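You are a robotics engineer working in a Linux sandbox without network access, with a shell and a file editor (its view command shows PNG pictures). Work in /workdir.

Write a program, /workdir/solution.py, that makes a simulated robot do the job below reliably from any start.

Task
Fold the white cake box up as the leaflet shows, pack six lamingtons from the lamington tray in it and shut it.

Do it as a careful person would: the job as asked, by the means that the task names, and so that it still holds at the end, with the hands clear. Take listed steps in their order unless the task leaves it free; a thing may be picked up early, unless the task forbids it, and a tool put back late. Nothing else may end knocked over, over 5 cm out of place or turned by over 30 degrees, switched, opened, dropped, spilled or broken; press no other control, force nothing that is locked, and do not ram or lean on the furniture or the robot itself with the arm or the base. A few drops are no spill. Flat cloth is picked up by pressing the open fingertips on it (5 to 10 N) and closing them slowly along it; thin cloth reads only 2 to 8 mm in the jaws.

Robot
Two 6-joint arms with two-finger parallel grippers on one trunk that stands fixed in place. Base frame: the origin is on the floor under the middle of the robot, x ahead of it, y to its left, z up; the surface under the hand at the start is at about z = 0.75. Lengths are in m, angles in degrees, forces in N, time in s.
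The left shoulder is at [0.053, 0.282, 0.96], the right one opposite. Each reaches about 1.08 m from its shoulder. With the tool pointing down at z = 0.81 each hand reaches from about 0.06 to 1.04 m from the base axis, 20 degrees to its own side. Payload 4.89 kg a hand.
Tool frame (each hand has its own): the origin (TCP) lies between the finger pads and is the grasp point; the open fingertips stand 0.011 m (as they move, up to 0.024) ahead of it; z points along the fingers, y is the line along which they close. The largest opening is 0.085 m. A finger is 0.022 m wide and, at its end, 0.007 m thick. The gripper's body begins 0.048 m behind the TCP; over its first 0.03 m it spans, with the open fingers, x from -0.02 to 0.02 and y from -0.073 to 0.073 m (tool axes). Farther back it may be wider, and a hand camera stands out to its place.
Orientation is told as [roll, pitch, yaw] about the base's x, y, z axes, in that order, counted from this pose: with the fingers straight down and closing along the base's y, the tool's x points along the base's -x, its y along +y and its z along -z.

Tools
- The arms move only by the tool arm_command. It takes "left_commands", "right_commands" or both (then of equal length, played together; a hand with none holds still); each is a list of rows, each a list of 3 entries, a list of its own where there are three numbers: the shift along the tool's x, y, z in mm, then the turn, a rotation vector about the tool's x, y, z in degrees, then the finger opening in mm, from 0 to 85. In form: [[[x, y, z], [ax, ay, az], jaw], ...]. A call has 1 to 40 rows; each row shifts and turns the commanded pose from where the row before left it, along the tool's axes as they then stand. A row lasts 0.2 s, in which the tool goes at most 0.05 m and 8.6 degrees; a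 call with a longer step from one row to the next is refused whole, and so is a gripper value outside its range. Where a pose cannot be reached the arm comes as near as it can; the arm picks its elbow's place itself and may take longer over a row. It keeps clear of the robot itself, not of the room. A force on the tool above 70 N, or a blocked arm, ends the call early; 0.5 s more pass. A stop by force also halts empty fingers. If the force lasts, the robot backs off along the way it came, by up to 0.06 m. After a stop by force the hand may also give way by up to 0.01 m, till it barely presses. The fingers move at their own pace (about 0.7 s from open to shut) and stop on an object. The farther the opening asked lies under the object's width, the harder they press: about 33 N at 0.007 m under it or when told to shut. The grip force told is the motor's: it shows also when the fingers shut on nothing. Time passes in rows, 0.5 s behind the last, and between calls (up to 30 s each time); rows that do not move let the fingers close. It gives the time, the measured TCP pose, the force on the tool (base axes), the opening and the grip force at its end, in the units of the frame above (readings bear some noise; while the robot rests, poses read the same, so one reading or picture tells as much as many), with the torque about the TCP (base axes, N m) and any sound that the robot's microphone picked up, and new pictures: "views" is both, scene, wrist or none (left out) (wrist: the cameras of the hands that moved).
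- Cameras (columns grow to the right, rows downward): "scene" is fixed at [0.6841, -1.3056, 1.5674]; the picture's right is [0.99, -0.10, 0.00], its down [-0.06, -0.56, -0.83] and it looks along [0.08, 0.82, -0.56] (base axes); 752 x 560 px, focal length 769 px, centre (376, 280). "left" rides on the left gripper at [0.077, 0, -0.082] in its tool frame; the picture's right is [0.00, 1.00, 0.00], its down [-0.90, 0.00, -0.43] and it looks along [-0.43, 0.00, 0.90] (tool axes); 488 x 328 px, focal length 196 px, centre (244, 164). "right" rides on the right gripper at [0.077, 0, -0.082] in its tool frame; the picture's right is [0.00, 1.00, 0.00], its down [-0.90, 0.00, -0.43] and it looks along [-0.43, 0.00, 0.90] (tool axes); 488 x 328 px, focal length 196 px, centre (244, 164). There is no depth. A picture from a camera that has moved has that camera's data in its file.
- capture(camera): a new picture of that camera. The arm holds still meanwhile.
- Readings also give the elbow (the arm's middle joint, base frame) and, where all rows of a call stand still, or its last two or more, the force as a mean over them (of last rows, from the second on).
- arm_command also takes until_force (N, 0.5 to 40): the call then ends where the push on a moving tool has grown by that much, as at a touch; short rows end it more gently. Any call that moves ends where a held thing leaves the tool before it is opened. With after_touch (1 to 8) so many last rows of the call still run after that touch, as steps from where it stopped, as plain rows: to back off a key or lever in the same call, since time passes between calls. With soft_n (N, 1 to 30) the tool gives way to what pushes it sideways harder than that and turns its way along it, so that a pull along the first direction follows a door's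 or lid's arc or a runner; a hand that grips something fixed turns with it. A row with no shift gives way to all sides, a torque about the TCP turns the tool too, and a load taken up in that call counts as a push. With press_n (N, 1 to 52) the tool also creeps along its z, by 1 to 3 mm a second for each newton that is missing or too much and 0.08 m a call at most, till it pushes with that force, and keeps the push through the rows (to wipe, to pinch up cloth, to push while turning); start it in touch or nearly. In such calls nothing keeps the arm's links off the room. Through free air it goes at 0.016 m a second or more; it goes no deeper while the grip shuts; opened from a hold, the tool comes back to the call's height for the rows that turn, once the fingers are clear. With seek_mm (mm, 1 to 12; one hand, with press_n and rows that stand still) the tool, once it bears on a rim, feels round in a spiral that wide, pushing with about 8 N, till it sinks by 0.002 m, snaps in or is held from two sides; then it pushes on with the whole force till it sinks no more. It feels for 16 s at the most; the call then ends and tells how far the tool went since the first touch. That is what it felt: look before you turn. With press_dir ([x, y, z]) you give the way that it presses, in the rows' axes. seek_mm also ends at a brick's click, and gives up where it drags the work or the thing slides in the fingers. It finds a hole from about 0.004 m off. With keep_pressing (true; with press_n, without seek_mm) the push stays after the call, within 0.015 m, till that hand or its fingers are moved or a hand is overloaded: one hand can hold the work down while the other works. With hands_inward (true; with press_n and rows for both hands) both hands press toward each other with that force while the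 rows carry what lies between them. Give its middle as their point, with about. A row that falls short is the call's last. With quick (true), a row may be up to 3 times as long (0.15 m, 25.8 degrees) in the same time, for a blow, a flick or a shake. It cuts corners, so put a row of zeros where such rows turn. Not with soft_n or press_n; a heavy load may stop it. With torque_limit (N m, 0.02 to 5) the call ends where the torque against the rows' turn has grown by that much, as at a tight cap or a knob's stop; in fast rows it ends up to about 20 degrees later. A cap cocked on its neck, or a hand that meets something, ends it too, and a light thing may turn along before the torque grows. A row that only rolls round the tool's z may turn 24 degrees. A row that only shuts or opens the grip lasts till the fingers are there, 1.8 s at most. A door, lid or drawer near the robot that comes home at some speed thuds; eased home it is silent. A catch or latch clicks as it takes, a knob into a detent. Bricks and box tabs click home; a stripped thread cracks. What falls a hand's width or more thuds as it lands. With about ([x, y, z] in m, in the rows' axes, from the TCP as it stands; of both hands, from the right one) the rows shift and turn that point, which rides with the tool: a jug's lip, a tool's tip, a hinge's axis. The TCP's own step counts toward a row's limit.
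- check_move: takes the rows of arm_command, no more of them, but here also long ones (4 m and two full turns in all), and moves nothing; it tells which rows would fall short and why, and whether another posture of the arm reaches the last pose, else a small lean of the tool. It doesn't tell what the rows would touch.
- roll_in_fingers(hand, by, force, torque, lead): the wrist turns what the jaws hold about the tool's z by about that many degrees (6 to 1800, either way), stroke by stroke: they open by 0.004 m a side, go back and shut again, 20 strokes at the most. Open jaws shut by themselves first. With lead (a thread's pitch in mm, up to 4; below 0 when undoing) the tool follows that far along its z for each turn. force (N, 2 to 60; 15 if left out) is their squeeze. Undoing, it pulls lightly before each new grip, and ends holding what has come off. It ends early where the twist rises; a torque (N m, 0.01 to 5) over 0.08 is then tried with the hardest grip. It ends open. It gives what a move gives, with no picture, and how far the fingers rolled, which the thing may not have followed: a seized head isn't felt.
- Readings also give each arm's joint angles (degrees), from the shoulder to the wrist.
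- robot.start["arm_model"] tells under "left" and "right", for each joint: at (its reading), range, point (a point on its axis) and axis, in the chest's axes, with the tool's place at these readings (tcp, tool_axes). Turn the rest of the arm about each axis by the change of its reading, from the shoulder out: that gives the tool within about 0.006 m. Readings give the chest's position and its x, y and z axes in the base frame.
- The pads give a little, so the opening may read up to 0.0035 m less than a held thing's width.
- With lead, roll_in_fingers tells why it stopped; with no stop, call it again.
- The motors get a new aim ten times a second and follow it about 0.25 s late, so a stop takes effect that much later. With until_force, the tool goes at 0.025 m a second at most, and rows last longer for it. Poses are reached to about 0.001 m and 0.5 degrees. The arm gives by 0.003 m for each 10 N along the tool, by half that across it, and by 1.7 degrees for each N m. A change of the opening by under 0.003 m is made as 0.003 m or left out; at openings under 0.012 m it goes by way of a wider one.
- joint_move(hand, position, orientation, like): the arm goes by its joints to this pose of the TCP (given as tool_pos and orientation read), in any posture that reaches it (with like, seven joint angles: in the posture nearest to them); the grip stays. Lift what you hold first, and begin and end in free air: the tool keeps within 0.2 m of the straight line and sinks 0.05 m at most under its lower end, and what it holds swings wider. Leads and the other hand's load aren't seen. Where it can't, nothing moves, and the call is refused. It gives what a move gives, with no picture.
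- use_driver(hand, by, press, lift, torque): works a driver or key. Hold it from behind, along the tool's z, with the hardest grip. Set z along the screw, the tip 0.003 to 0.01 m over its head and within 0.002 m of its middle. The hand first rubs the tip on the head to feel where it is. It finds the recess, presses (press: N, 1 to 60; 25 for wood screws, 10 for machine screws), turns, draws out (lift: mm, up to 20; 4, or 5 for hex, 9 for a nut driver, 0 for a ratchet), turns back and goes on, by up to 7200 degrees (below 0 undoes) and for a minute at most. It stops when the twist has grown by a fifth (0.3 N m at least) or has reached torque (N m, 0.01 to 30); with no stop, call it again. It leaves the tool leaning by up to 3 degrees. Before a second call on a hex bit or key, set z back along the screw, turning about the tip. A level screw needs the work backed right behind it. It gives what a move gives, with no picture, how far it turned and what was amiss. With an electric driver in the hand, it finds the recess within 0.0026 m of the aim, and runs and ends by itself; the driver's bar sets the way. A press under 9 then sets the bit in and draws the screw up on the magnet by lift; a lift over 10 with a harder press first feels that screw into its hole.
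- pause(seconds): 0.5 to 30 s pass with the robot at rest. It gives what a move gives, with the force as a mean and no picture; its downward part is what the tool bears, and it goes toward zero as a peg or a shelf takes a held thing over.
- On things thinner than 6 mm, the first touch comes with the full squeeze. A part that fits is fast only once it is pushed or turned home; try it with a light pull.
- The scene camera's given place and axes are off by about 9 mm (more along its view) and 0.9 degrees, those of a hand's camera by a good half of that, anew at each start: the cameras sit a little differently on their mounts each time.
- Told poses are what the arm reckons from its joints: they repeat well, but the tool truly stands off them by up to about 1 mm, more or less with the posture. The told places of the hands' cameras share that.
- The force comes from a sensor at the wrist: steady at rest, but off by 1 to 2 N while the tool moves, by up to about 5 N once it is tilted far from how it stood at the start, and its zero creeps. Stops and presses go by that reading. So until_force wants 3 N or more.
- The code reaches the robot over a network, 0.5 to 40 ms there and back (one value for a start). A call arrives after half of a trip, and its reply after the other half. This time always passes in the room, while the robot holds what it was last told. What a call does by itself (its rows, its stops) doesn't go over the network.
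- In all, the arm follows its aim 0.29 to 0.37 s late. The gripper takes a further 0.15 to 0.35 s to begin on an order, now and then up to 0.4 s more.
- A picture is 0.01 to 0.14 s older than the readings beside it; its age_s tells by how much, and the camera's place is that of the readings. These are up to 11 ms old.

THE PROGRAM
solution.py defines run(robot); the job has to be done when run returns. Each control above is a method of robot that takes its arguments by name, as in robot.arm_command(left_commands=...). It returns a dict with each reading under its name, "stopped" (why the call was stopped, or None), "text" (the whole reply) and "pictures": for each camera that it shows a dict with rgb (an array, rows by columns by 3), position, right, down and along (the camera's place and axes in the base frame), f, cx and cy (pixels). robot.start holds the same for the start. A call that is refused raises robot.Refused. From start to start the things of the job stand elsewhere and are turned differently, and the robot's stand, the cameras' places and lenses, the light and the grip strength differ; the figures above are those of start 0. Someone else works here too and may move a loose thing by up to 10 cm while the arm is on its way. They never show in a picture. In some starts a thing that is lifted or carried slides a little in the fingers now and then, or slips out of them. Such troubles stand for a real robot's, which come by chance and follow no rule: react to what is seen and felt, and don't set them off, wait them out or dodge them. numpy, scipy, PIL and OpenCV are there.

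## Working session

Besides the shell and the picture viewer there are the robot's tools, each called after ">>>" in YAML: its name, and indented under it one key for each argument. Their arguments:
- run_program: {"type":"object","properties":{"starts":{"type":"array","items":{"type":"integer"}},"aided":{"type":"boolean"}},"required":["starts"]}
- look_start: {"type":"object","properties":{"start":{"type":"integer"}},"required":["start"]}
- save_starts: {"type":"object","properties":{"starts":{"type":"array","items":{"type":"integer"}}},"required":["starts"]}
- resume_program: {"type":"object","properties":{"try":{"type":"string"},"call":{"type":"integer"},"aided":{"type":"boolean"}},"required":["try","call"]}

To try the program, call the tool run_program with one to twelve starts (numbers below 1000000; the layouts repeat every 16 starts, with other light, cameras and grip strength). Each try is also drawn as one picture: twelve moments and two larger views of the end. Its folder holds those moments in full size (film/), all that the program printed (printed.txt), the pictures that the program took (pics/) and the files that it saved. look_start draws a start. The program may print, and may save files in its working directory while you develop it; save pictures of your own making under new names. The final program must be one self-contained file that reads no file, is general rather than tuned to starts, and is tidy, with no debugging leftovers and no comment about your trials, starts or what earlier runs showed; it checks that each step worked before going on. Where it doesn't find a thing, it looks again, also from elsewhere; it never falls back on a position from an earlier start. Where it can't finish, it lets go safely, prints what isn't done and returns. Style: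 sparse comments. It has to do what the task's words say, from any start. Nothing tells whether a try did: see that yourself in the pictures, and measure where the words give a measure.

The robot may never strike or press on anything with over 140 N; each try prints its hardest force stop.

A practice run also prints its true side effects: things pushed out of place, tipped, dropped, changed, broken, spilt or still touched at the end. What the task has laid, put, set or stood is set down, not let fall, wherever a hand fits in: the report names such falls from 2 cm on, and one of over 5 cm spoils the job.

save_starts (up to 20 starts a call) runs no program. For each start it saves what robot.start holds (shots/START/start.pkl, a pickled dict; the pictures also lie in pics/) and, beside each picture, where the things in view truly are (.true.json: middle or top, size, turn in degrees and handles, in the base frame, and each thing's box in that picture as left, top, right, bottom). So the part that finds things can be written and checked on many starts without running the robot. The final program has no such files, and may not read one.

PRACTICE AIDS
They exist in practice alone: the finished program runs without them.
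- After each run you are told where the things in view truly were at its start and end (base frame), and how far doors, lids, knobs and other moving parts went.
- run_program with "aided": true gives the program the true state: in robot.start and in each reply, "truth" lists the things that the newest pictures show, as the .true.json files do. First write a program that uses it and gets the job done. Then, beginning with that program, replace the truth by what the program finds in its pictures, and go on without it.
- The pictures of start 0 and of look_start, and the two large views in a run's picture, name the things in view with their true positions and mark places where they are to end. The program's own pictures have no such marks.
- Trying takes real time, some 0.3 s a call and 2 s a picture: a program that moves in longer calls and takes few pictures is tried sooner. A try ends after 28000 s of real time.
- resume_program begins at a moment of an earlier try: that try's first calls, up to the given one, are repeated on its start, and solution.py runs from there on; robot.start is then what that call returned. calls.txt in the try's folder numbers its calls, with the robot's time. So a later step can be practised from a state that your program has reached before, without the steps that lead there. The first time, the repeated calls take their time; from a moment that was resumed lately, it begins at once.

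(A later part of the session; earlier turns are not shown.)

```bash
cd /workdir; cat dev/core.py
```

```text
import re

import numpy as np
import cv2
from scipy.spatial.transform import Rotation as Rot

HANDS = ('left', 'right')
DOWN = np.diag([-1.0, 1.0, -1.0])
X, Y, Z = np.eye(3)
HALF = 1.5
TIP_X, TIP_Y = 11.0, 4.7
SIDE_REST = 76.0
HOLDING = 1.2


class Failed(Exception):
    pass


def check(ok, why):
    if not ok:
        raise Failed(why)


def rot(axis, deg):
    axis = np.asarray(axis, float)
    return Rot.from_rotvec(axis / np.linalg.norm(axis) * np.radians(deg)).as_matrix()


def heading(deg):
    return np.array([np.cos(np.radians(deg)), np.sin(np.radians(deg)), 0.0])


def attitude(camera=90.0, lean=0.0, toward=0.0):
    """Fingers down with the camera at one heading, then the wrist leant toward another."""
    x = heading(camera)
    return rot(heading(toward + 90), lean) @ np.column_stack([x, np.cross(-Z, x), -Z])


def finger_length(jaw):
    return np.interp(jaw, [0, 10, 20, 30, 40, 50, 60, 70, 85], [24.0, 24.5, 24.3, 23.6, 22.5, 21.1, 19.2, 16.6, 11.2])


def sweep(start, end, step):
    return np.linspace(start, end, int(np.ceil(abs(end - start) / step)) + 1)[1:]


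class Frame:
    """A level frame on the table. All lengths are in mm."""

    def __init__(self, x, y, z, yaw):
        self.origin, self.yaw, self.R = np.array([x, y, z], float), yaw, rot(Z, yaw)

    def out(self, p):
        return self.origin + np.asarray(p, float) @ self.R.T

    def into(self, p):
        return (np.asarray(p, float) - self.origin) @ self.R

    def pose(self, p, R, jaw=0.0, x=0.0, y=0.0):
        """The tool pose that puts the point (x, y) of the fingertips' plane at p."""
        R = self.R @ R
        return self.out(p) - R @ [x, y, finger_length(jaw)], R, jaw


class Arms:
    def __init__(self, robot):
        self.robot, self.last = robot, robot.start
        self.aim = {h: self.measured(h) + (min(85.0, self.opening(h)),) for h in HANDS}

    def measured(self, hand):
        turn = Rot.from_euler('xyz', self.last[hand + '_orientation'], degrees=True)
        return np.array(self.last[hand + '_tool_pos']) * 1000, turn.as_matrix() @ DOWN

    def opening(self, hand):
        return self.last[hand + '_opening'] * 1000

    def force(self, hand):
        return np.array(self.last[hand + '_contact_force'])

    def grip(self, hand):
        return self.last[hand + '_gripper_force']

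    def tip(self, hand):
        p, R = self.measured(hand)
        return p + R[:, 2] * finger_length(self.opening(hand))

    def resync(self, hand):
        self.aim[hand] = self.measured(hand) + (self.aim[hand][2],)

    def shifted(self, hand, by, jaw=None):
        p, R, j = self.aim[hand]
        return p + by, R, j if jaw is None else jaw

    def steps(self, hand, way, step, turn):
        p, R, _ = self.aim[hand]
        poses = []
        for q, Q, jaw in way:
            spin = Rot.from_matrix(R.T @ Q).as_rotvec(degrees=True)
            n = max(1, int(np.ceil(max(np.linalg.norm(q - p) / step, np.linalg.norm(spin) / turn) - 1e-6)))
            for k in np.arange(1, n + 1) / n:
                poses.append((p + (q - p) * k, R @ Rot.from_rotvec(spin * k, degrees=True).as_matrix(), jaw))
            p, R = q, Q
        return poses

    def rows(self, hand, poses):
        rows = []
        for (p, R, _), (q, Q, jaw) in zip([self.aim[hand]] + poses, poses):
            spin = Rot.from_matrix(R.T @ Q).as_rotvec(degrees=True)
            rows.append([(R.T @ (q - p)).tolist(), spin.tolist(), float(jaw)])
        return rows

    def go(self, step=45.0, turn=8.4, left=None, right=None, carrying=False, **options):
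        """Follow a way of poses with one hand or both; tells whether it ran to its end without a touch."""
        ways = {h: w for h, w in zip(HANDS, (left, right)) if w}
        while True:
            ways = {h: self.steps(h, w, step, turn) for h, w in ways.items()}
            n = max(map(len, ways.values()))
            ways = {h: w + w[-1:] * (n - len(w)) for h, w in ways.items()}
            done = min(n, 40)
            self.last = self.robot.arm_command(**{h + '_commands': self.rows(h, w[:done]) for h, w in ways.items()}, **options)
            stop = self.last['stopped']
            for h, w in ways.items():
                self.aim[h] = w[done - 1]
                if stop or 'press_n' in options or 'out of reach' in self.last['text']:
                    self.resync(h)
            check(not carrying or max(map(self.grip, ways)) > HOLDING, 'a lamington slipped')
            if stop:
                if 'as was asked' in stop:
                    return False
                row = re.search(r'row (\d+)', stop)
                check(row and 'left the tool' in stop, stop)
                done = int(row.group(1)) - 1
            if done == n:
                return True
            ways = {h: w[done:] for h, w in ways.items()}

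    def move(self, hand, way, **options):
        return self.go(**{hand: way}, **options)

    def wait(self, seconds):
        self.last = self.robot.pause(seconds=seconds)

    def touch(self, hand, by, force=3.0):
        return not self.move(hand, [self.shifted(hand, by)], step=2.0, until_force=force)

    def bear_down(self, hand, force, way=None, **options):
        down = self.aim[hand][1].T @ -Z
        return self.move(hand, way or [self.aim[hand]] * 3, press_n=force, press_dir=down.tolist(), keep_pressing=True, **options)

    def rise(self, hand, height, step=10.0):
        self.move(hand, [self.shifted(hand, Z * height)], step=step)
        self.resync(hand)


class Crease:
    """A flap's hinge, seen at one place along it; `out` is the heading of the flat flap."""

    def __init__(self, u, v, out, width):
        self.at, self.heading, self.out, self.width = np.array([u, v, HALF]), out, heading(out), width

    def point(self, angle, radius):
        """A point on the flap's outer face."""
        c, s = np.cos(np.radians(angle)), np.sin(np.radians(angle))
        return self.at + self.out * (radius * c + HALF * s) + Z * (radius * s - HALF * c)

    def push_point(self, angle, lap=10.0):
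        """Where a fingertip's edge stands when it holds the flap at that angle."""
        if angle <= 90:
            return self.point(angle, self.width) - Z * lap
        return self.point(angle, self.width - lap)


def front_point(wall, roll, radius, off=HALF):
    """A point on the outer face of the inner wall, with the front wall and the roll-over at these angles."""
    arm = lambda t: X * np.cos(np.radians(t)) + Z * np.sin(np.radians(t))
    hinge = np.array([74, 0, HALF]) + 55 * arm(wall) + 6.6 * arm(wall + roll / 2)
    return hinge + radius * arm(wall + roll) + off * arm(wall + roll - 90)


class Pusher:
    """Two slightly parted fingers, side by side along a flap's edge."""
    JAW = 20.0
    REACH = JAW / 2 + TIP_Y

    def __init__(self, box, crease, camera, toward):
        self.box, self.crease, self.camera, self.toward = box, crease, camera, toward

    def pose(self, p, finger, lean=0.0, swing=0.0):
        """Finger +1 is the one the wrist leans over; a positive swing draws it back from the flap."""
        out, along, R = self.crease.out, heading(self.toward), attitude(self.camera)
        x, y = -TIP_X * np.sign(R[:, 0] @ out), finger * self.REACH * np.sign(R[:, 1] @ along)
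        R = rot(np.cross(along, out), swing) @ attitude(self.camera, lean, self.toward)
        return self.box.pose(p + along * finger * self.REACH, R, self.JAW, x, y)
```

```bash
cd /workdir; cat dev/job.py
```

```text
FOLD_AT, PACK_AT = Frame(710, -200, TABLE, 90), Frame(710, -85, TABLE, 90)
REST = {'left': Frame(620, 230, TABLE, 180), 'right': Frame(620, -470, TABLE, 180)}
OTHER = dict(zip(HANDS, HANDS[::-1]))
SLOTS = [(u, v) for u in (-31, 20) for v in (-57, 0, 57)]
SIDES, WINGS = ([(name, side) for side in (-1, 1)] for name in ('side', 'wing'))
LOCKED = {'front': 90.0, 'ridge': 87.0, 'inner': 92.0} | dict.fromkeys(SIDES + [('ear', s, e) for s in (-1, 1) for e in (-1, 1)], 89.0)
AJAR = [dict(back=back, lid=lid) for back, lid in ((25, 0), (38, 15), (50, 30), (50, 50), (70, 55), (90, 55), (90, 72))]


def near(a, b, shift=12.0, turn=4.0):
    return np.linalg.norm(a.origin - b.origin) < shift and abs(wrap(a.yaw - b.yaw)) < turn


class Job:
    """The box's frame has u toward its front wall and v toward its right side."""

    def __init__(self, robot):
        self.arms = Arms(robot)
        self.sight = Sight(self.arms)
        self.place, self.locked = FOLD_AT, False
        self.floor = self.tray_shift = 0.0

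    @property
    def box(self):
        return frame(self.sight.box)

    @property
    def tray(self):
        return frame(self.sight.tray)

    def angle(self, key):
        return self.sight.box.get(key, 0.0)

    def expect(self, angles):
        self.sight.box = self.sight.box | angles

    def over(self, hand, goal, height=110.0):
        """A way up and across to above a pose."""
        level = TABLE + height + 24
        up = self.arms.shifted(hand, Z * max(0.0, level - self.arms.aim[hand][0][2]))
        return [up, (np.r_[goal[0][:2], max(level, goal[0][2])],) + goal[1:]]

    def travel(self, hand, goal, height=110.0):
        a = self.arms
        way = self.over(hand, goal, height)
        for part in [way] + [[goal]] * int(way[-1][0][2] > goal[0][2]):
            a.move(hand, part)
            a.resync(hand)

    def let_go(self, hand, jaw=30.0):
        a = self.arms
        a.move(hand, [a.shifted(hand, 0, jaw)])
        a.rise(hand, 70, 45)

    def clear_hands(self):
        a = self.arms
        for hand in HANDS:
            if a.tip(hand)[2] < TABLE + 130:
                if a.opening(hand) > 1.5 and a.grip(hand) > HOLDING:
                    a.move(hand, [a.shifted(hand, 0, min(85.0, a.opening(hand) + 16))])
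                a.rise(hand, 40)
        a.go(**{hand: self.over(hand, REST[hand].pose([0, 0, 230], attitude(0), 85), 170) for hand in HANDS})
        for hand in HANDS:
            a.resync(hand)

    def view(self, hand, place, at, camera):
        goal = place.pose(at, attitude(camera), 85)
        if np.linalg.norm(goal[0] - self.arms.aim[hand][0]) > 15 or self.arms.aim[hand][2] < 85:
            self.travel(hand, goal, 140)
        return self.sight.view(hand)

    def look(self, hand, u, z=180.0, camera=90.0, **what):
        """Find the box again, from elsewhere if need be."""
        for du, dv, dz in ((0, 0, 0), (0, 0, 80), (0, 70, 60), (0, -50, 60)):
            view = self.view(hand, self.box, heading(camera) * 15 + [u + du, dv, z + dz], camera)
            if self.sight.find_box(hand, view, **what):
                return view
        raise Failed('the box is not to be seen')

    def look_at_tray(self):
        for camera, z in ((180, 210), (130, 260), (220, 300)):
            view = self.view('left', Frame(*self.tray.origin, 0), heading(camera) * 55 + Z * z, camera)
            if self.sight.find_tray('left', view):
                return view
        raise Failed('the tray is not to be seen')

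    def find_things(self):
        a, sight = self.arms, self.sight
        views = [sight.view(hand) for hand in HANDS]
        for y in (320, 170, 470, None):
            if sight.survey(sight.view('scene'), views):
                return
            check(y, 'the box and the tray are not to be seen')
            a.go(**{hand: [Frame(660, side * y, TABLE, 180).pose([0, 0, 280], attitude(0), 85)] for hand, side in zip(HANDS, (1, -1))})
            views += [sight.view(hand) for hand in HANDS]

    def tray_edge(self):
        return min(self.tray.out([x, y, 0])[1] for x in (-95, 95) for y in (-135, 135))

    def slide_tray(self, shift):
        """Slide the tray along the table by its rim."""
        a, tray = self.arms, self.tray
        side = min(range(4), key=lambda k: heading(tray.yaw + 90 * k) @ [1, 0.6, 0])
        R = attitude(wrap(90 * side + tray.yaw - 90, 180) + 180 - tray.yaw)
        rim = heading(90 * side) * [93, 133, 0]
        self.travel('left', tray.pose(rim + Z * 42, R, 30))
        check(a.move('left', [tray.pose(rim + Z * 6, R, 30)], step=4.0, until_force=4), 'something is in the way of the rim')
        a.move('left', [a.shifted('left', 0, 0)] * 2)
        check(1.2 < a.opening('left') < 6, 'the rim was missed')
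        a.move('left', [a.shifted('left', Y * shift)], step=10.0)
        self.let_go('left', 24)
        self.tray_shift += shift
        self.sight.tray['y'] += shift
        self.look_at_tray()
        self.tray_shift += np.clip(self.tray.origin[1] - tray.origin[1] - shift, min(0, -shift), max(0, -shift))

    def make_room(self):
        self.look_at_tray()
        missing = lambda: FOLD_AT.origin[1] + 225 - self.tray_edge()
        if missing() > 10:
            self.slide_tray(missing())
        check(missing() < 15, 'the tray is in the way')

    def drag_box(self):
        """Slide the open box under two fingertips; it turns with them only over a long way."""
        a, box = self.arms, self.box
        turn = np.clip(wrap(self.place.yaw - box.yaw), -60, 60)
        via = (box.origin + self.place.origin) / 2
        leg = lambda: np.linalg.norm(via - box.origin), lambda: np.linalg.norm(via - self.place.origin)
        while leg[0]() + leg[1]() < 5.5 * abs(turn):
            via = via - Y * 5
        R = attitude(wrap(box.yaw + turn / 2 - 90, 180) + 180 - box.yaw - turn / 2)
        self.travel('right', box.pose([0, 0, 12], R, 85))
        check(a.touch('right', -Z * 20), 'nothing is under the fingers')
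        a.bear_down('right', 8)
        z = a.aim['right'][0][2] - box.pose([0, 0, 0], R, 85)[0][2]
        stops = Frame(*via, box.yaw + turn * leg[0]() / (leg[0]() + leg[1]() + 1e-6)), Frame(*self.place.origin, box.yaw + turn)
        a.bear_down('right', 8, [stop.pose([0, 0, z], R, 85) for stop in stops], step=10.0, turn=3.0)
        a.rise('right', 40)
        self.expect(stand(stops[1]))

    def shift_box(self):
        """Slide the box by its finished front wall."""
        a = self.arms
        grip = lambda place, z, jaw: place.pose([70.7, 0, z], attitude(90), jaw)
        self.travel('right', grip(self.box, 68, 30), 150)
        check(a.move('right', [grip(self.box, 25, 30)], step=5.0, until_force=5), 'something is in the way of the front wall')
        a.move('right', [grip(self.box, 25, 0)] * 2)
        check(5 < a.opening('right') < 13, 'the front wall was missed')
        a.move('right', [grip(self.place, 25.5, 0)], step=12.0, turn=4.0)
        self.let_go('right')
        self.expect(stand(self.place))

    def bring_box(self):
        for _ in range(6):
            self.look('right', -70, 230)
            if near(self.box, self.place):
                return
            self.shift_box() if self.locked else self.drag_box()
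        raise Failed('the box will not come to its place')

    def square_up(self):
        self.bring_box()
        spots = {'right': ((-60, 20, 230, 90), (-140, 0, 300, 180), (-60, 30, 250, 0), (-80, 20, 170, 90)),
                 'left': ((60, 20, 230, 90), (80, 40, 250, 0), (20, 60, 220, 150), (100, 60, 170, 45))}
        for hand in spots:
            if hand not in self.sight.mounts:
                self.sight.calibrate(hand, [self.view(hand, self.box, spot[:3], spot[3]) for spot in spots[hand]])
                self.clear_hands()

    def hold(self, hand, u, R, force, look_from, z=3.0, **what):
        """Press the box to the table with one hand while the other watches."""
        a = self.arms
        self.look(OTHER[hand], look_from, **what)
        if not near(self.box, self.place, 20, 6):
            self.clear_hands()
            self.bring_box()
            self.clear_hands()
            self.look(OTHER[hand], look_from)
        self.travel(hand, self.box.pose([u, 0, z + 10], R))
        check(a.touch(hand, -Z * 18), 'the box is not under the finger')
        self.look(OTHER[hand], look_from)
        check(np.linalg.norm(self.box.into(a.tip(hand)) - [u, 0, z]) < 9, 'the box has moved')
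        a.bear_down(hand, force)

    def feel_table(self, hand, tool):
        """Set the fingers down beside a flat flap; gives the level at which they meet its edge."""
        a = self.arms
        for gap in (6, 12):
            self.travel(hand, tool.pose(tool.crease.point(0, tool.crease.width + gap) + Z * 7, -1, 0, 6), 110 if gap == 6 else 10)
            zero = a.force(hand)
            touched = a.touch(hand, -Z * 12)
            level = self.box.into(a.tip(hand))[2]
            if not touched or level < -2:
                a.move(hand, [a.shifted(hand, Z * (self.floor + 0.6 - level))])
                return self.floor + 0.6, zero
            if level < 1.6:
                self.floor = level
                return level - 0.3, zero
        raise Failed('no room beside the flap')

    def prise(self, hand, tool, angle, push=13.0):
        """Lift a flat flap: one finger raises its edge by friction, then the other takes it from lower down."""
        a, crease = self.arms, tool.crease
        w, out = crease.width, self.box.R @ crease.out
        level, zero = self.feel_table(hand, tool)
        give = push / 3
        for _ in range(4):
            a.move(hand, [tool.pose(crease.point(0, w - give) + Z * level, -1, 0, 6)], step=4.0)
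            missing = push - (a.force(hand) - zero) @ out
            if abs(missing) < 0.2 * push or give > 11:
                break
            give += missing / 3
        sprung = (a.measured(hand)[0] - a.aim[hand][0]) @ out
        crease.at = crease.at + crease.out * (sprung - give) * (missing < 0.6 * push) + Z * level
        rise, lean = 7.0, np.degrees(np.arcsin(6.5 / (2 * tool.REACH)))
        first = np.degrees(rise / w)
        way = [tool.pose(crease.point(first * k, w - sprung), -1, lean * k, 6) for k in (1 / 3, 2 / 3, 1)]
        way += [tool.pose(crease.point(first, w - sprung), -1, lean, 0)]
        for t in np.r_[first, sweep(first, angle, 270 / w)]:
            give = sprung * np.interp(t, [20, 50], [1, 0.15])
            lap = np.interp(t, [60, 90], [6.5, 10])
            way.append(tool.pose(crease.push_point(t, lap) - crease.out * give * (t < 90), 1, lean, -4))
        a.move(hand, way)
        return lean

    def fold(self, key, crease, camera, toward, angle, dwell):
        """Overfold a flap and hold it there, since it springs back by two fifths."""
        a, tool = self.arms, Pusher(self.box, crease, camera, toward)
        lean = self.prise('right', tool, angle)
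        a.wait(dwell)
        back = [crease.push_point(t) for t in sweep(angle, 0.55 * angle - 14, 15)]
        a.move('right', [tool.pose(p, 1, lean, -4) for p in back + [back[-1] + crease.out * 12 + Z * 5]])
        self.expect({key: 0.57 * angle + 1})

    def confirm(self, hand, u, folds, least, what):
        self.look(hand, u, folds=folds)
        check(min(map(self.angle, folds)) > least, what + ' did not stay folded')

    def fold_sides(self):
        self.hold('left', 35, attitude(90, 30, 10), 35, -120, folds=SIDES)
        for key, side in zip(SIDES, (-1, 1)):
            if self.angle(key) <= 62:
                self.fold(key, Crease(-15, side * 96.5, side * 90, 55), 90, 180, 136, 7)
                self.sight.springy.add(key)
        self.confirm('right', -120, SIDES, 62, 'a side')

    def ear_pose(self, end, side, angle, gap=0.0, radius=40.0, height=30.0):
        """Upright shut fingers against the outer face of an ear."""
        c, s = np.cos(np.radians([SIDE_REST, angle])), np.sin(np.radians([SIDE_REST, angle]))
        up, inward = np.array([0, side * c[0], s[0]]), np.array([0, -side * s[0], c[0]])
        along, normal = end * c[1] * X + s[1] * inward, end * s[1] * X - c[1] * inward
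        p = np.array([end * 71, side * 96.5, HALF]) + up * height + along * radius
        R = attitude(90)
        clear = HALF + gap + np.abs(normal @ R[:, :2]) @ [TIP_X, TIP_Y] + max(0.0, -normal[2]) * (54 - height)
        return self.box.pose(p + normal * [1, 1, 0] * clear, R)

    def fold_ears(self, end, angle, dwell, hold_at, force, look_from):
        a, ears = self.arms, [('ear', side, end) for side in (-1, 1)]
        self.hold('left', hold_at, attitude(90, 30, 10), force, look_from, folds=ears)
        for key, side in zip(ears, (-1, 1)):
            if self.angle(key) <= 62:
                self.travel('right', self.ear_pose(end, side, 0, 9), 85)
                a.move('right', [self.ear_pose(end, side, t) for t in sweep(-15, angle, 15)])
                a.wait(dwell)
                a.move('right', [self.ear_pose(end, side, t) for t in sweep(angle, 0.55 * angle - 12, 20)])
                self.expect({key: angle - 68.0, ('side', side): 72.0})
        self.confirm('right', look_from, ears, 62, 'an ear')

    def fold_back_ears(self):
        self.fold_ears(-1, 155, 3, 35, 35, -120)

    def fold_front_ears(self):
        self.fold_ears(1, 150, 1, 160, 15, -10)

    def raise_front(self):
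        a = self.arms
        self.hold('right', -45, attitude(90, 35, 180), 35, 130, folds=['front'])
        if self.angle('front') <= 25:
            tool = Pusher(self.box, Crease(74, 0, 0, 113), 0, 90)
            lean = self.prise('left', tool, 90)
            way = [tool.pose(tool.crease.push_point(t), 1, lean, -4) for t in sweep(90, 32, 12)]
            a.move('left', way + [(way[-1][0] + self.box.R @ [20, 0, 30],) + way[-1][1:]])
            self.expect({'front': 38.0})
            self.sight.springy.add('front')
        self.confirm('left', 130, ['front'], 25, 'the front wall')

    def pinch_side(self, side, u=-10.0):
        """Stand a side upright between the right hand's pads, which then hold the box."""
        a, R = self.arms, attitude(180, 20, 180)
        pose = lambda inner, jaw, z: self.box.pose([u, side * (inner + jaw / 2), z], R, jaw)
        back = lambda p: (p[0] - self.box.R @ X * 110,) + p[1:]
        via = [back(a.aim['right']), back(pose(86, 44, 85))] if side > 0 else self.over('right', pose(86, 44, 75), 75)
        a.move('right', via + [pose(86, 44, 75)])
        a.resync('right')
        check(a.move('right', [pose(86, 44, 9)], step=5.0, until_force=8), 'something is in the way of the side')
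        a.move('right', [pose(91, 38, 9), pose(93, 30, 9), pose(94, 22, 9), pose(94, 14, 9), pose(96.5, 0, 9), pose(96.5, 0, 9)])
        check(1.2 < a.opening('right') < 6, 'the side was missed')
        self.expect({('side', side): 90.0})

    def straddle(self, roll, radius, jaw=None):
        """One finger on the inner wall's outer face, the other behind the front wall."""
        p = front_point(89, roll, radius)
        jaw = 76.5 - p[0] if jaw is None else jaw
        return self.box.pose(p + X * jaw / 2, attitude(90), jaw)

    def hook_front(self):
        """Stand the front wall up and bend the inner wall over the box."""
        a, wall, roll = self.arms, self.angle('front'), self.angle('ridge') + self.angle('inner')
        shut = lambda p: self.box.pose(p + X * TIP_Y, attitude(90))
        outermost = lambda t: shut(front_point(t, roll, 51.4 * (t + roll <= 90)) - Z * 10)
        start = outermost(wall - 10)
        a.move('left', [(start[0] + self.box.R @ [15, 0, 110],) + start[1:], (start[0] + self.box.R @ [15, 0, 30],) + start[1:], start])
        a.move('left', [outermost(t) for t in sweep(wall - 10, 90, 8)])
        if roll > 15:
            a.move('left', [a.shifted('left', Z * 55)], step=10.0)
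        bends = (90, 15), (90, 30), (90, 45), (89, 60), (88, 72), (87, 84)
        a.move('left', [shut(front_point(t, bend, 44)) for t, bend in bends], step=4.0)

    def squeeze_front(self):
        a = self.arms
        grip = lambda jaw, z: self.box.pose([76 - max(jaw, 9.6) / 2, 0, z], attitude(90), jaw)
        for jaw in (0, 8, 16, 24, 32, 40, 48):
            a.move('left', [self.straddle(88, 44 - jaw / 16, jaw)], step=4.0)
        a.move('left', [self.straddle(roll, r) for roll, r in ((100, 42), (115, 43), (130, 44), (145, 45), (158, 45))], step=4.0)
        for jaw, z in ((20, 14), (16, 16), (12, 18), (0, 19), (0, 17)):
            a.move('left', [grip(jaw, z)], step=4.0)
        for _ in range(4):
            if a.opening('left') < 11:
                break
            a.move('left', [self.box.pose([68, 0, 17], attitude(90), 26)])
            a.move('left', [self.box.pose([68, 0, 10], attitude(90), 26)], step=4.0)
            for jaw, z in ((16, 10), (12, 11), (0, 12)):
                a.move('left', [grip(jaw, z)], step=4.0)
        check(5 < a.opening('left') < 12, 'the inner wall did not come down')

    def roll_front(self):
        a, sight = self.arms, self.sight
        bent = [dict(front=wall, ridge=roll / 2, inner=roll / 2) for wall, roll in ((38, 0), (45, 40), (50, 80))]
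        self.look('left', 150, guesses=bent + [LOCKED])
        if self.angle('inner') < 75:
            self.look('right', -100) if not near(self.box, self.place, 20, 6) else None
            self.pinch_side(-1)
            self.look('left', 150)
            self.hook_front()
            self.let_go('right')
            self.pinch_side(1)
            self.squeeze_front()
            self.let_go('left')
            a.move('left', [self.box.pose([68, 0, 75], attitude(0))])
            a.move('left', [self.box.pose([68, 0, 46], attitude(0))], step=3.0)
            a.rise('left', 40)
            self.let_go('right')
            self.clear_hands()
            self.expect(LOCKED)
            self.look('left', 70, guesses=bent)
        check(self.angle('inner') > 75 and self.angle('front') > 80, 'the front wall did not lock')
        self.expect(LOCKED)
        sight.springy.clear()
        self.place, self.locked = PACK_AT, True

    def fold_lid_flaps(self):
        self.hold('left', -160, attitude(90, 33, 10), 35, -300, folds=WINGS + ['flap'])
        for key, side in zip(WINGS, (-1, 1)):
            if self.angle(key) <= 75:
                self.fold(key, Crease(-213, side * 92.5, side * 90, 47), 90, 180, 163, 5)
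        self.confirm('right', -300, WINGS, 75, 'a wing')
        if self.angle('flap') <= 40:
            # Left springy, the flap bears on the front wall and keeps the lid shut.
            self.fold('flap', Crease(-267, 0, 180, 46), 180, 270, 114, 1)
            self.expect({'flap': 59.0})
        self.confirm('right', -300, ['flap'], 40, 'the flap')

    def brace_front(self, force, **what):
        self.hold('left', 77, attitude(0, 20, 0), force, -150, 57, **what)

    def raise_back(self):
        a, chain = self.arms, Crease(-74, 0, 180, 194.5)
        self.brace_front(25, folds=['back'])
        if self.angle('back') <= 12:
            edge = lambda t, r=201.5: self.box.pose(chain.point(t, r), attitude(0, np.interp(t, [5, 70], [45, 15]), 180), 20, TIP_X)
            self.travel('right', edge(5.5, 240))
            a.move('right', [edge(5.5)])
            a.move('right', [edge(t) for t in sweep(5.5, 104, 5)])
            a.wait(2)
            a.move('right', [edge(t) for t in sweep(104, 30, 8)] + [edge(30, 245)])
            a.rise('right', 50, 25)
            self.expect({'back': 25.0})
            self.sight.springy |= {'back', 'lid'}
        self.confirm('right', -150, ['back'], 12, 'the back wall')

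    def slot_cake(self, slot):
        return stand(Frame(*self.box.out([*slot, 3]), self.box.yaw)) | SOLID

    def best_grasp(self, cakes, others):
        """The cake and the way round that leave the fingers most room, and how wide they may open."""
        walls = np.array([self.box.out([u, v, 0]) for u in np.linspace(-69, 66, 15) for v in np.linspace(-95, 95, 20) if u in (-69, 66) or abs(v) == 95])
        square = np.array([[x, y, 0] for x in (-20, -10, 0, 10, 20) for y in (-20, -10, 0, 10, 20)])
        options = []
        for cake in cakes:
            things = np.vstack([walls] + [frame(c).out(square) for c in cakes + others if c is not cake])
            for turn in (0, 90):
                grasp = Frame(*frame(cake).origin, wrap(cake['yaw'] + turn - 150, 180) + 150)
                x, y, _ = np.abs(grasp.into(things)).T
                room = min(y[x < 16].min(initial=99.0), 42.0)
                options.append((room - 0.01 * grasp.origin[1] - 0.01 * abs(grasp.yaw - 120), grasp, np.clip(2 * room - 20, 46, 60)))
        return max(options, key=lambda option: option[0])[1:]

    def foot_level(self, point):
        on_tray = (np.abs(self.tray.into(point))[:2] < [95, 135]).all()
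        return TABLE + (4 if on_tray else 3 * (np.abs(self.box.into(point))[:2] < [74, 96]).all())

    def pick(self, grasp, jaw):
        """Take a cake softly; gives where it stood, or nothing if it is gone."""
        a = self.arms
        for _ in range(3):
            grasp = Frame(*grasp.origin[:2], self.foot_level(grasp.origin), grasp.yaw)
            self.travel('left', grasp.pose([0, 0, 66], attitude(0), jaw), 85)
            view = self.sight.view('left')
            cake, score = search(CAKE, stand(grasp) | SOLID, [view], 15, np.arange(-45, 45, 3.0), 'crumb', 1.5, 30)
            if score < 0.2 or cover(view, cake) < 0.6:
                return None
            grasp, moved = frame(cake), np.linalg.norm(frame(cake).origin - grasp.origin)
            if moved < 8:
                break
        a.move('left', [grasp.pose([0, 0, 50], attitude(0), jaw)])
        if a.move('left', [grasp.pose([0, 0, 14], attitude(0), jaw)], step=5.0, until_force=4):
            for opening in (44, 34, 30, 26):
                a.move('left', [a.shifted('left', 0, opening)] * 2)
                if a.grip('left') > 2.2:
                    return grasp
        a.move('left', [a.shifted('left', 0, jaw)])
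        a.rise('left', 60, 20)
        return None

    def set_down(self, spot):
        """Lower the held cake onto a spot and leave it there, unless something is in its way."""
        a, jaw = self.arms, self.arms.aim['left'][2]
        a.move('left', [spot.pose([0, 0, 14], attitude(0), jaw)], step=5.0, until_force=3.5, carrying=True)
        if a.tip('left')[2] > spot.origin[2] + 28:
            a.move('left', [a.shifted('left', Z * 30)], step=15.0, carrying=True)
            return False
        a.move('left', [a.shifted('left', 0, jaw + 12)] * 2)
        a.rise('left', 70, 20)
        return True

    def carry(self, spot):
        a = self.arms
        a.move('left', self.over('left', spot.pose([0, 0, 14], attitude(0), a.aim['left'][2]), 82), step=30.0, carrying=True)
        a.resync('left')

    def put(self, slot, origin):
        box, spot = self.sight.box, frame(self.slot_cake(slot))
        self.carry(spot)
        moved = self.sight.find_box('right', self.sight.view('right')) and not near(self.box, frame(box), 8, 3)
        if not moved:
            self.sight.box = box
        if moved or not self.set_down(spot):
            self.carry(origin)
            self.set_down(origin)
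            raise Failed('the place for the lamington was not free')

    def pack(self):
        self.look('right', -260, 230)
        for _ in range(12):
            view = self.look('left', -5, 190, 0)
            if not near(self.box, self.place, 15, 6):
                self.clear_hands()
                self.bring_box()
                self.look('right', -260, 230)
                continue
            free = [slot for slot in SLOTS if cover(view, self.slot_cake(slot)) < 0.55]
            packed = [self.slot_cake(slot) for slot in SLOTS if slot not in free]
            if not free:
                return
            inside = lambda cake: (np.abs(self.box.into(frame(cake).origin))[:2] < [74, 96]).all()
            seen = find_cakes(view, TABLE + 3, packed)
            cakes = list(filter(inside, seen))
            if not cakes:
                cakes = find_cakes(self.look_at_tray(), TABLE + 4, packed)
                cakes = [cake for cake in cakes if np.linalg.norm(frame(cake).origin - self.tray.origin) < 220] or cakes + seen
            check(cakes, 'a lamington is missing')
            origin = self.pick(*self.best_grasp(cakes, packed))
            if origin:
                self.put(free[0], origin)
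        raise Failed('the lamingtons are not all in')

    def lid_pose(self, back, lid):
        """Where the right fingers hold the lid at these angles: by its end while it rises, then on its face."""
        cover, t = Crease(-74, 0, 180, 139.5), back + lid
        cover.at = Crease(-74, 0, 180, 55).point(back, 55) - Crease(0, 0, 180, 55).point(back, 0) + Z * HALF
        if t <= 90:
            return self.box.pose(cover.push_point(t, 14), attitude(180, 12, 180), 20, -TIP_X)
        R, n = attitude(180, np.interp(t, [90, 130], [12, 25]), 180), (cover.point(t, 0) - cover.at) / HALF
        return self.box.pose(cover.point(t, np.interp(t, [90, 135], [124, 72])) + n * TIP_X * abs(n @ R[:, 0]), R, 20)

    def lower_lid(self):
        a = self.arms
        self.brace_front(15)
        back, lid = self.angle('back') - 12, max(0.0, self.angle('lid') - 5)
        start = self.lid_pose(back + 6, lid)
        self.travel('right', (start[0] - self.box.R @ X * 25,) + start[1:], 210)
        a.move('right', [self.lid_pose(t, lid) for t in sweep(back, 88, 6)])
        a.move('right', [self.lid_pose(90, t) for t in sweep(min(lid, 48), 54, 6)])
        a.rise('left', 14, 7)
        hook = lambda u, z: self.box.pose([u, 0, z], attitude(0, 10, 0), 20, -TIP_X)
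        a.move('left', [a.shifted('left', self.box.R @ [45, 0, 10]), hook(115, 95)])
        a.move('right', [self.lid_pose(90, t) for t in (57, 60)])
        a.move('left', [hook(u, z) for u, z in ((88, 92), (76, 80), (66, 72), (57, 68))], step=6.0)
        went_in = a.go(left=[hook(u, 66) for u in np.linspace(57.5, 63, 8)], right=[self.lid_pose(90, t) for t in sweep(60, 80, 2.5)], until_force=14)
        a.move('left', [hook(85, 75)], step=10.0)
        a.move('left', [hook(150, 120)])
        went_in = went_in and a.move('right', [self.lid_pose(90, t) for t in sweep(80, 90.5, 2)], until_force=14)
        if not went_in:
            a.move('right', [self.lid_pose(90, t) for t in sweep(70, 0, 8)] + [self.lid_pose(t, 0) for t in sweep(90, 45, 8)])
        a.rise('right', 50)
        self.expect(dict(back=90.0, lid=89.0, flap=90.0) if went_in else dict(back=50.0, lid=40.0))

    def is_shut(self):
        self.look('right', -10, 200, guesses=[angles | {'flap': 59.0} for angles in AJAR] + [dict(back=89.0, lid=89.0, flap=90.0)])
        return self.angle('back') + self.angle('lid') > 168

    def shut(self):
        a = self.arms
        if not self.is_shut():
            self.lower_lid()
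            check(self.is_shut(), 'the lid did not stay shut')
        overlap = self.box.out([76, 0, 0])[1] + 25 - (self.tray_edge() - self.tray_shift)
        if self.tray_shift and overlap > 8:
            self.clear_hands()
            push = lambda u: self.box.pose([u, 0, 18], attitude(0, 15, 0), 85, -TIP_X)
            self.travel('left', push(86))
            a.move('left', [push(76 - overlap), push(86 - overlap)], step=10.0)
            self.expect(stand(Frame(*self.box.out([-overlap, 0, 0]), self.box.yaw)))
            self.clear_hands()
            check(self.is_shut(), 'the lid did not stay shut')
        press = lambda z: self.box.pose([40, 0, z], attitude(180), 50)
        self.travel('right', press(75))
        level = a.move('right', [press(57.5)], step=3.0, until_force=12)
        a.rise('right', 40)
        check(level and self.is_shut(), 'the lid did not go down')

    def return_tray(self):
        if abs(self.tray_shift) > 15:
            self.look_at_tray()
            self.slide_tray(-self.tray_shift)
        check(abs(self.tray_shift) <= 15, 'the tray did not slide back')


STEPS = (('finding the things', Job.find_things), ('making room', Job.make_room), ('laying the box straight', Job.square_up),
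         ('folding the sides', Job.fold_sides), ('folding the back ears', Job.fold_back_ears), ('folding the front ears', Job.fold_front_ears),
         ('raising the front wall', Job.raise_front), ('locking the front wall', Job.roll_front), ('folding the lid flaps', Job.fold_lid_flaps),
         ('raising the back wall', Job.raise_back), ('packing', Job.pack), ('shutting the lid', Job.shut), ('putting the tray back', Job.return_tray))


def attempt(job, step):
    """Run a step and clear the hands; gives the reason if it failed."""
    try:
        try:
            step(job)
        finally:
            job.clear_hands()
    except (Failed, job.arms.robot.Refused) as why:
        return why


def run(robot):
    job = Job(robot)
    for n, (name, step) in enumerate(STEPS):
        for _ in range(6 if step is Job.pack else 4):
            why = attempt(job, step)
            if why is None:
                break
            print(f'{name}: {why}')
        else:
            print('Not done: ' + ', '.join(name for name, _ in STEPS[n:]))
            return
    print('The box is folded, packed and shut.')
```

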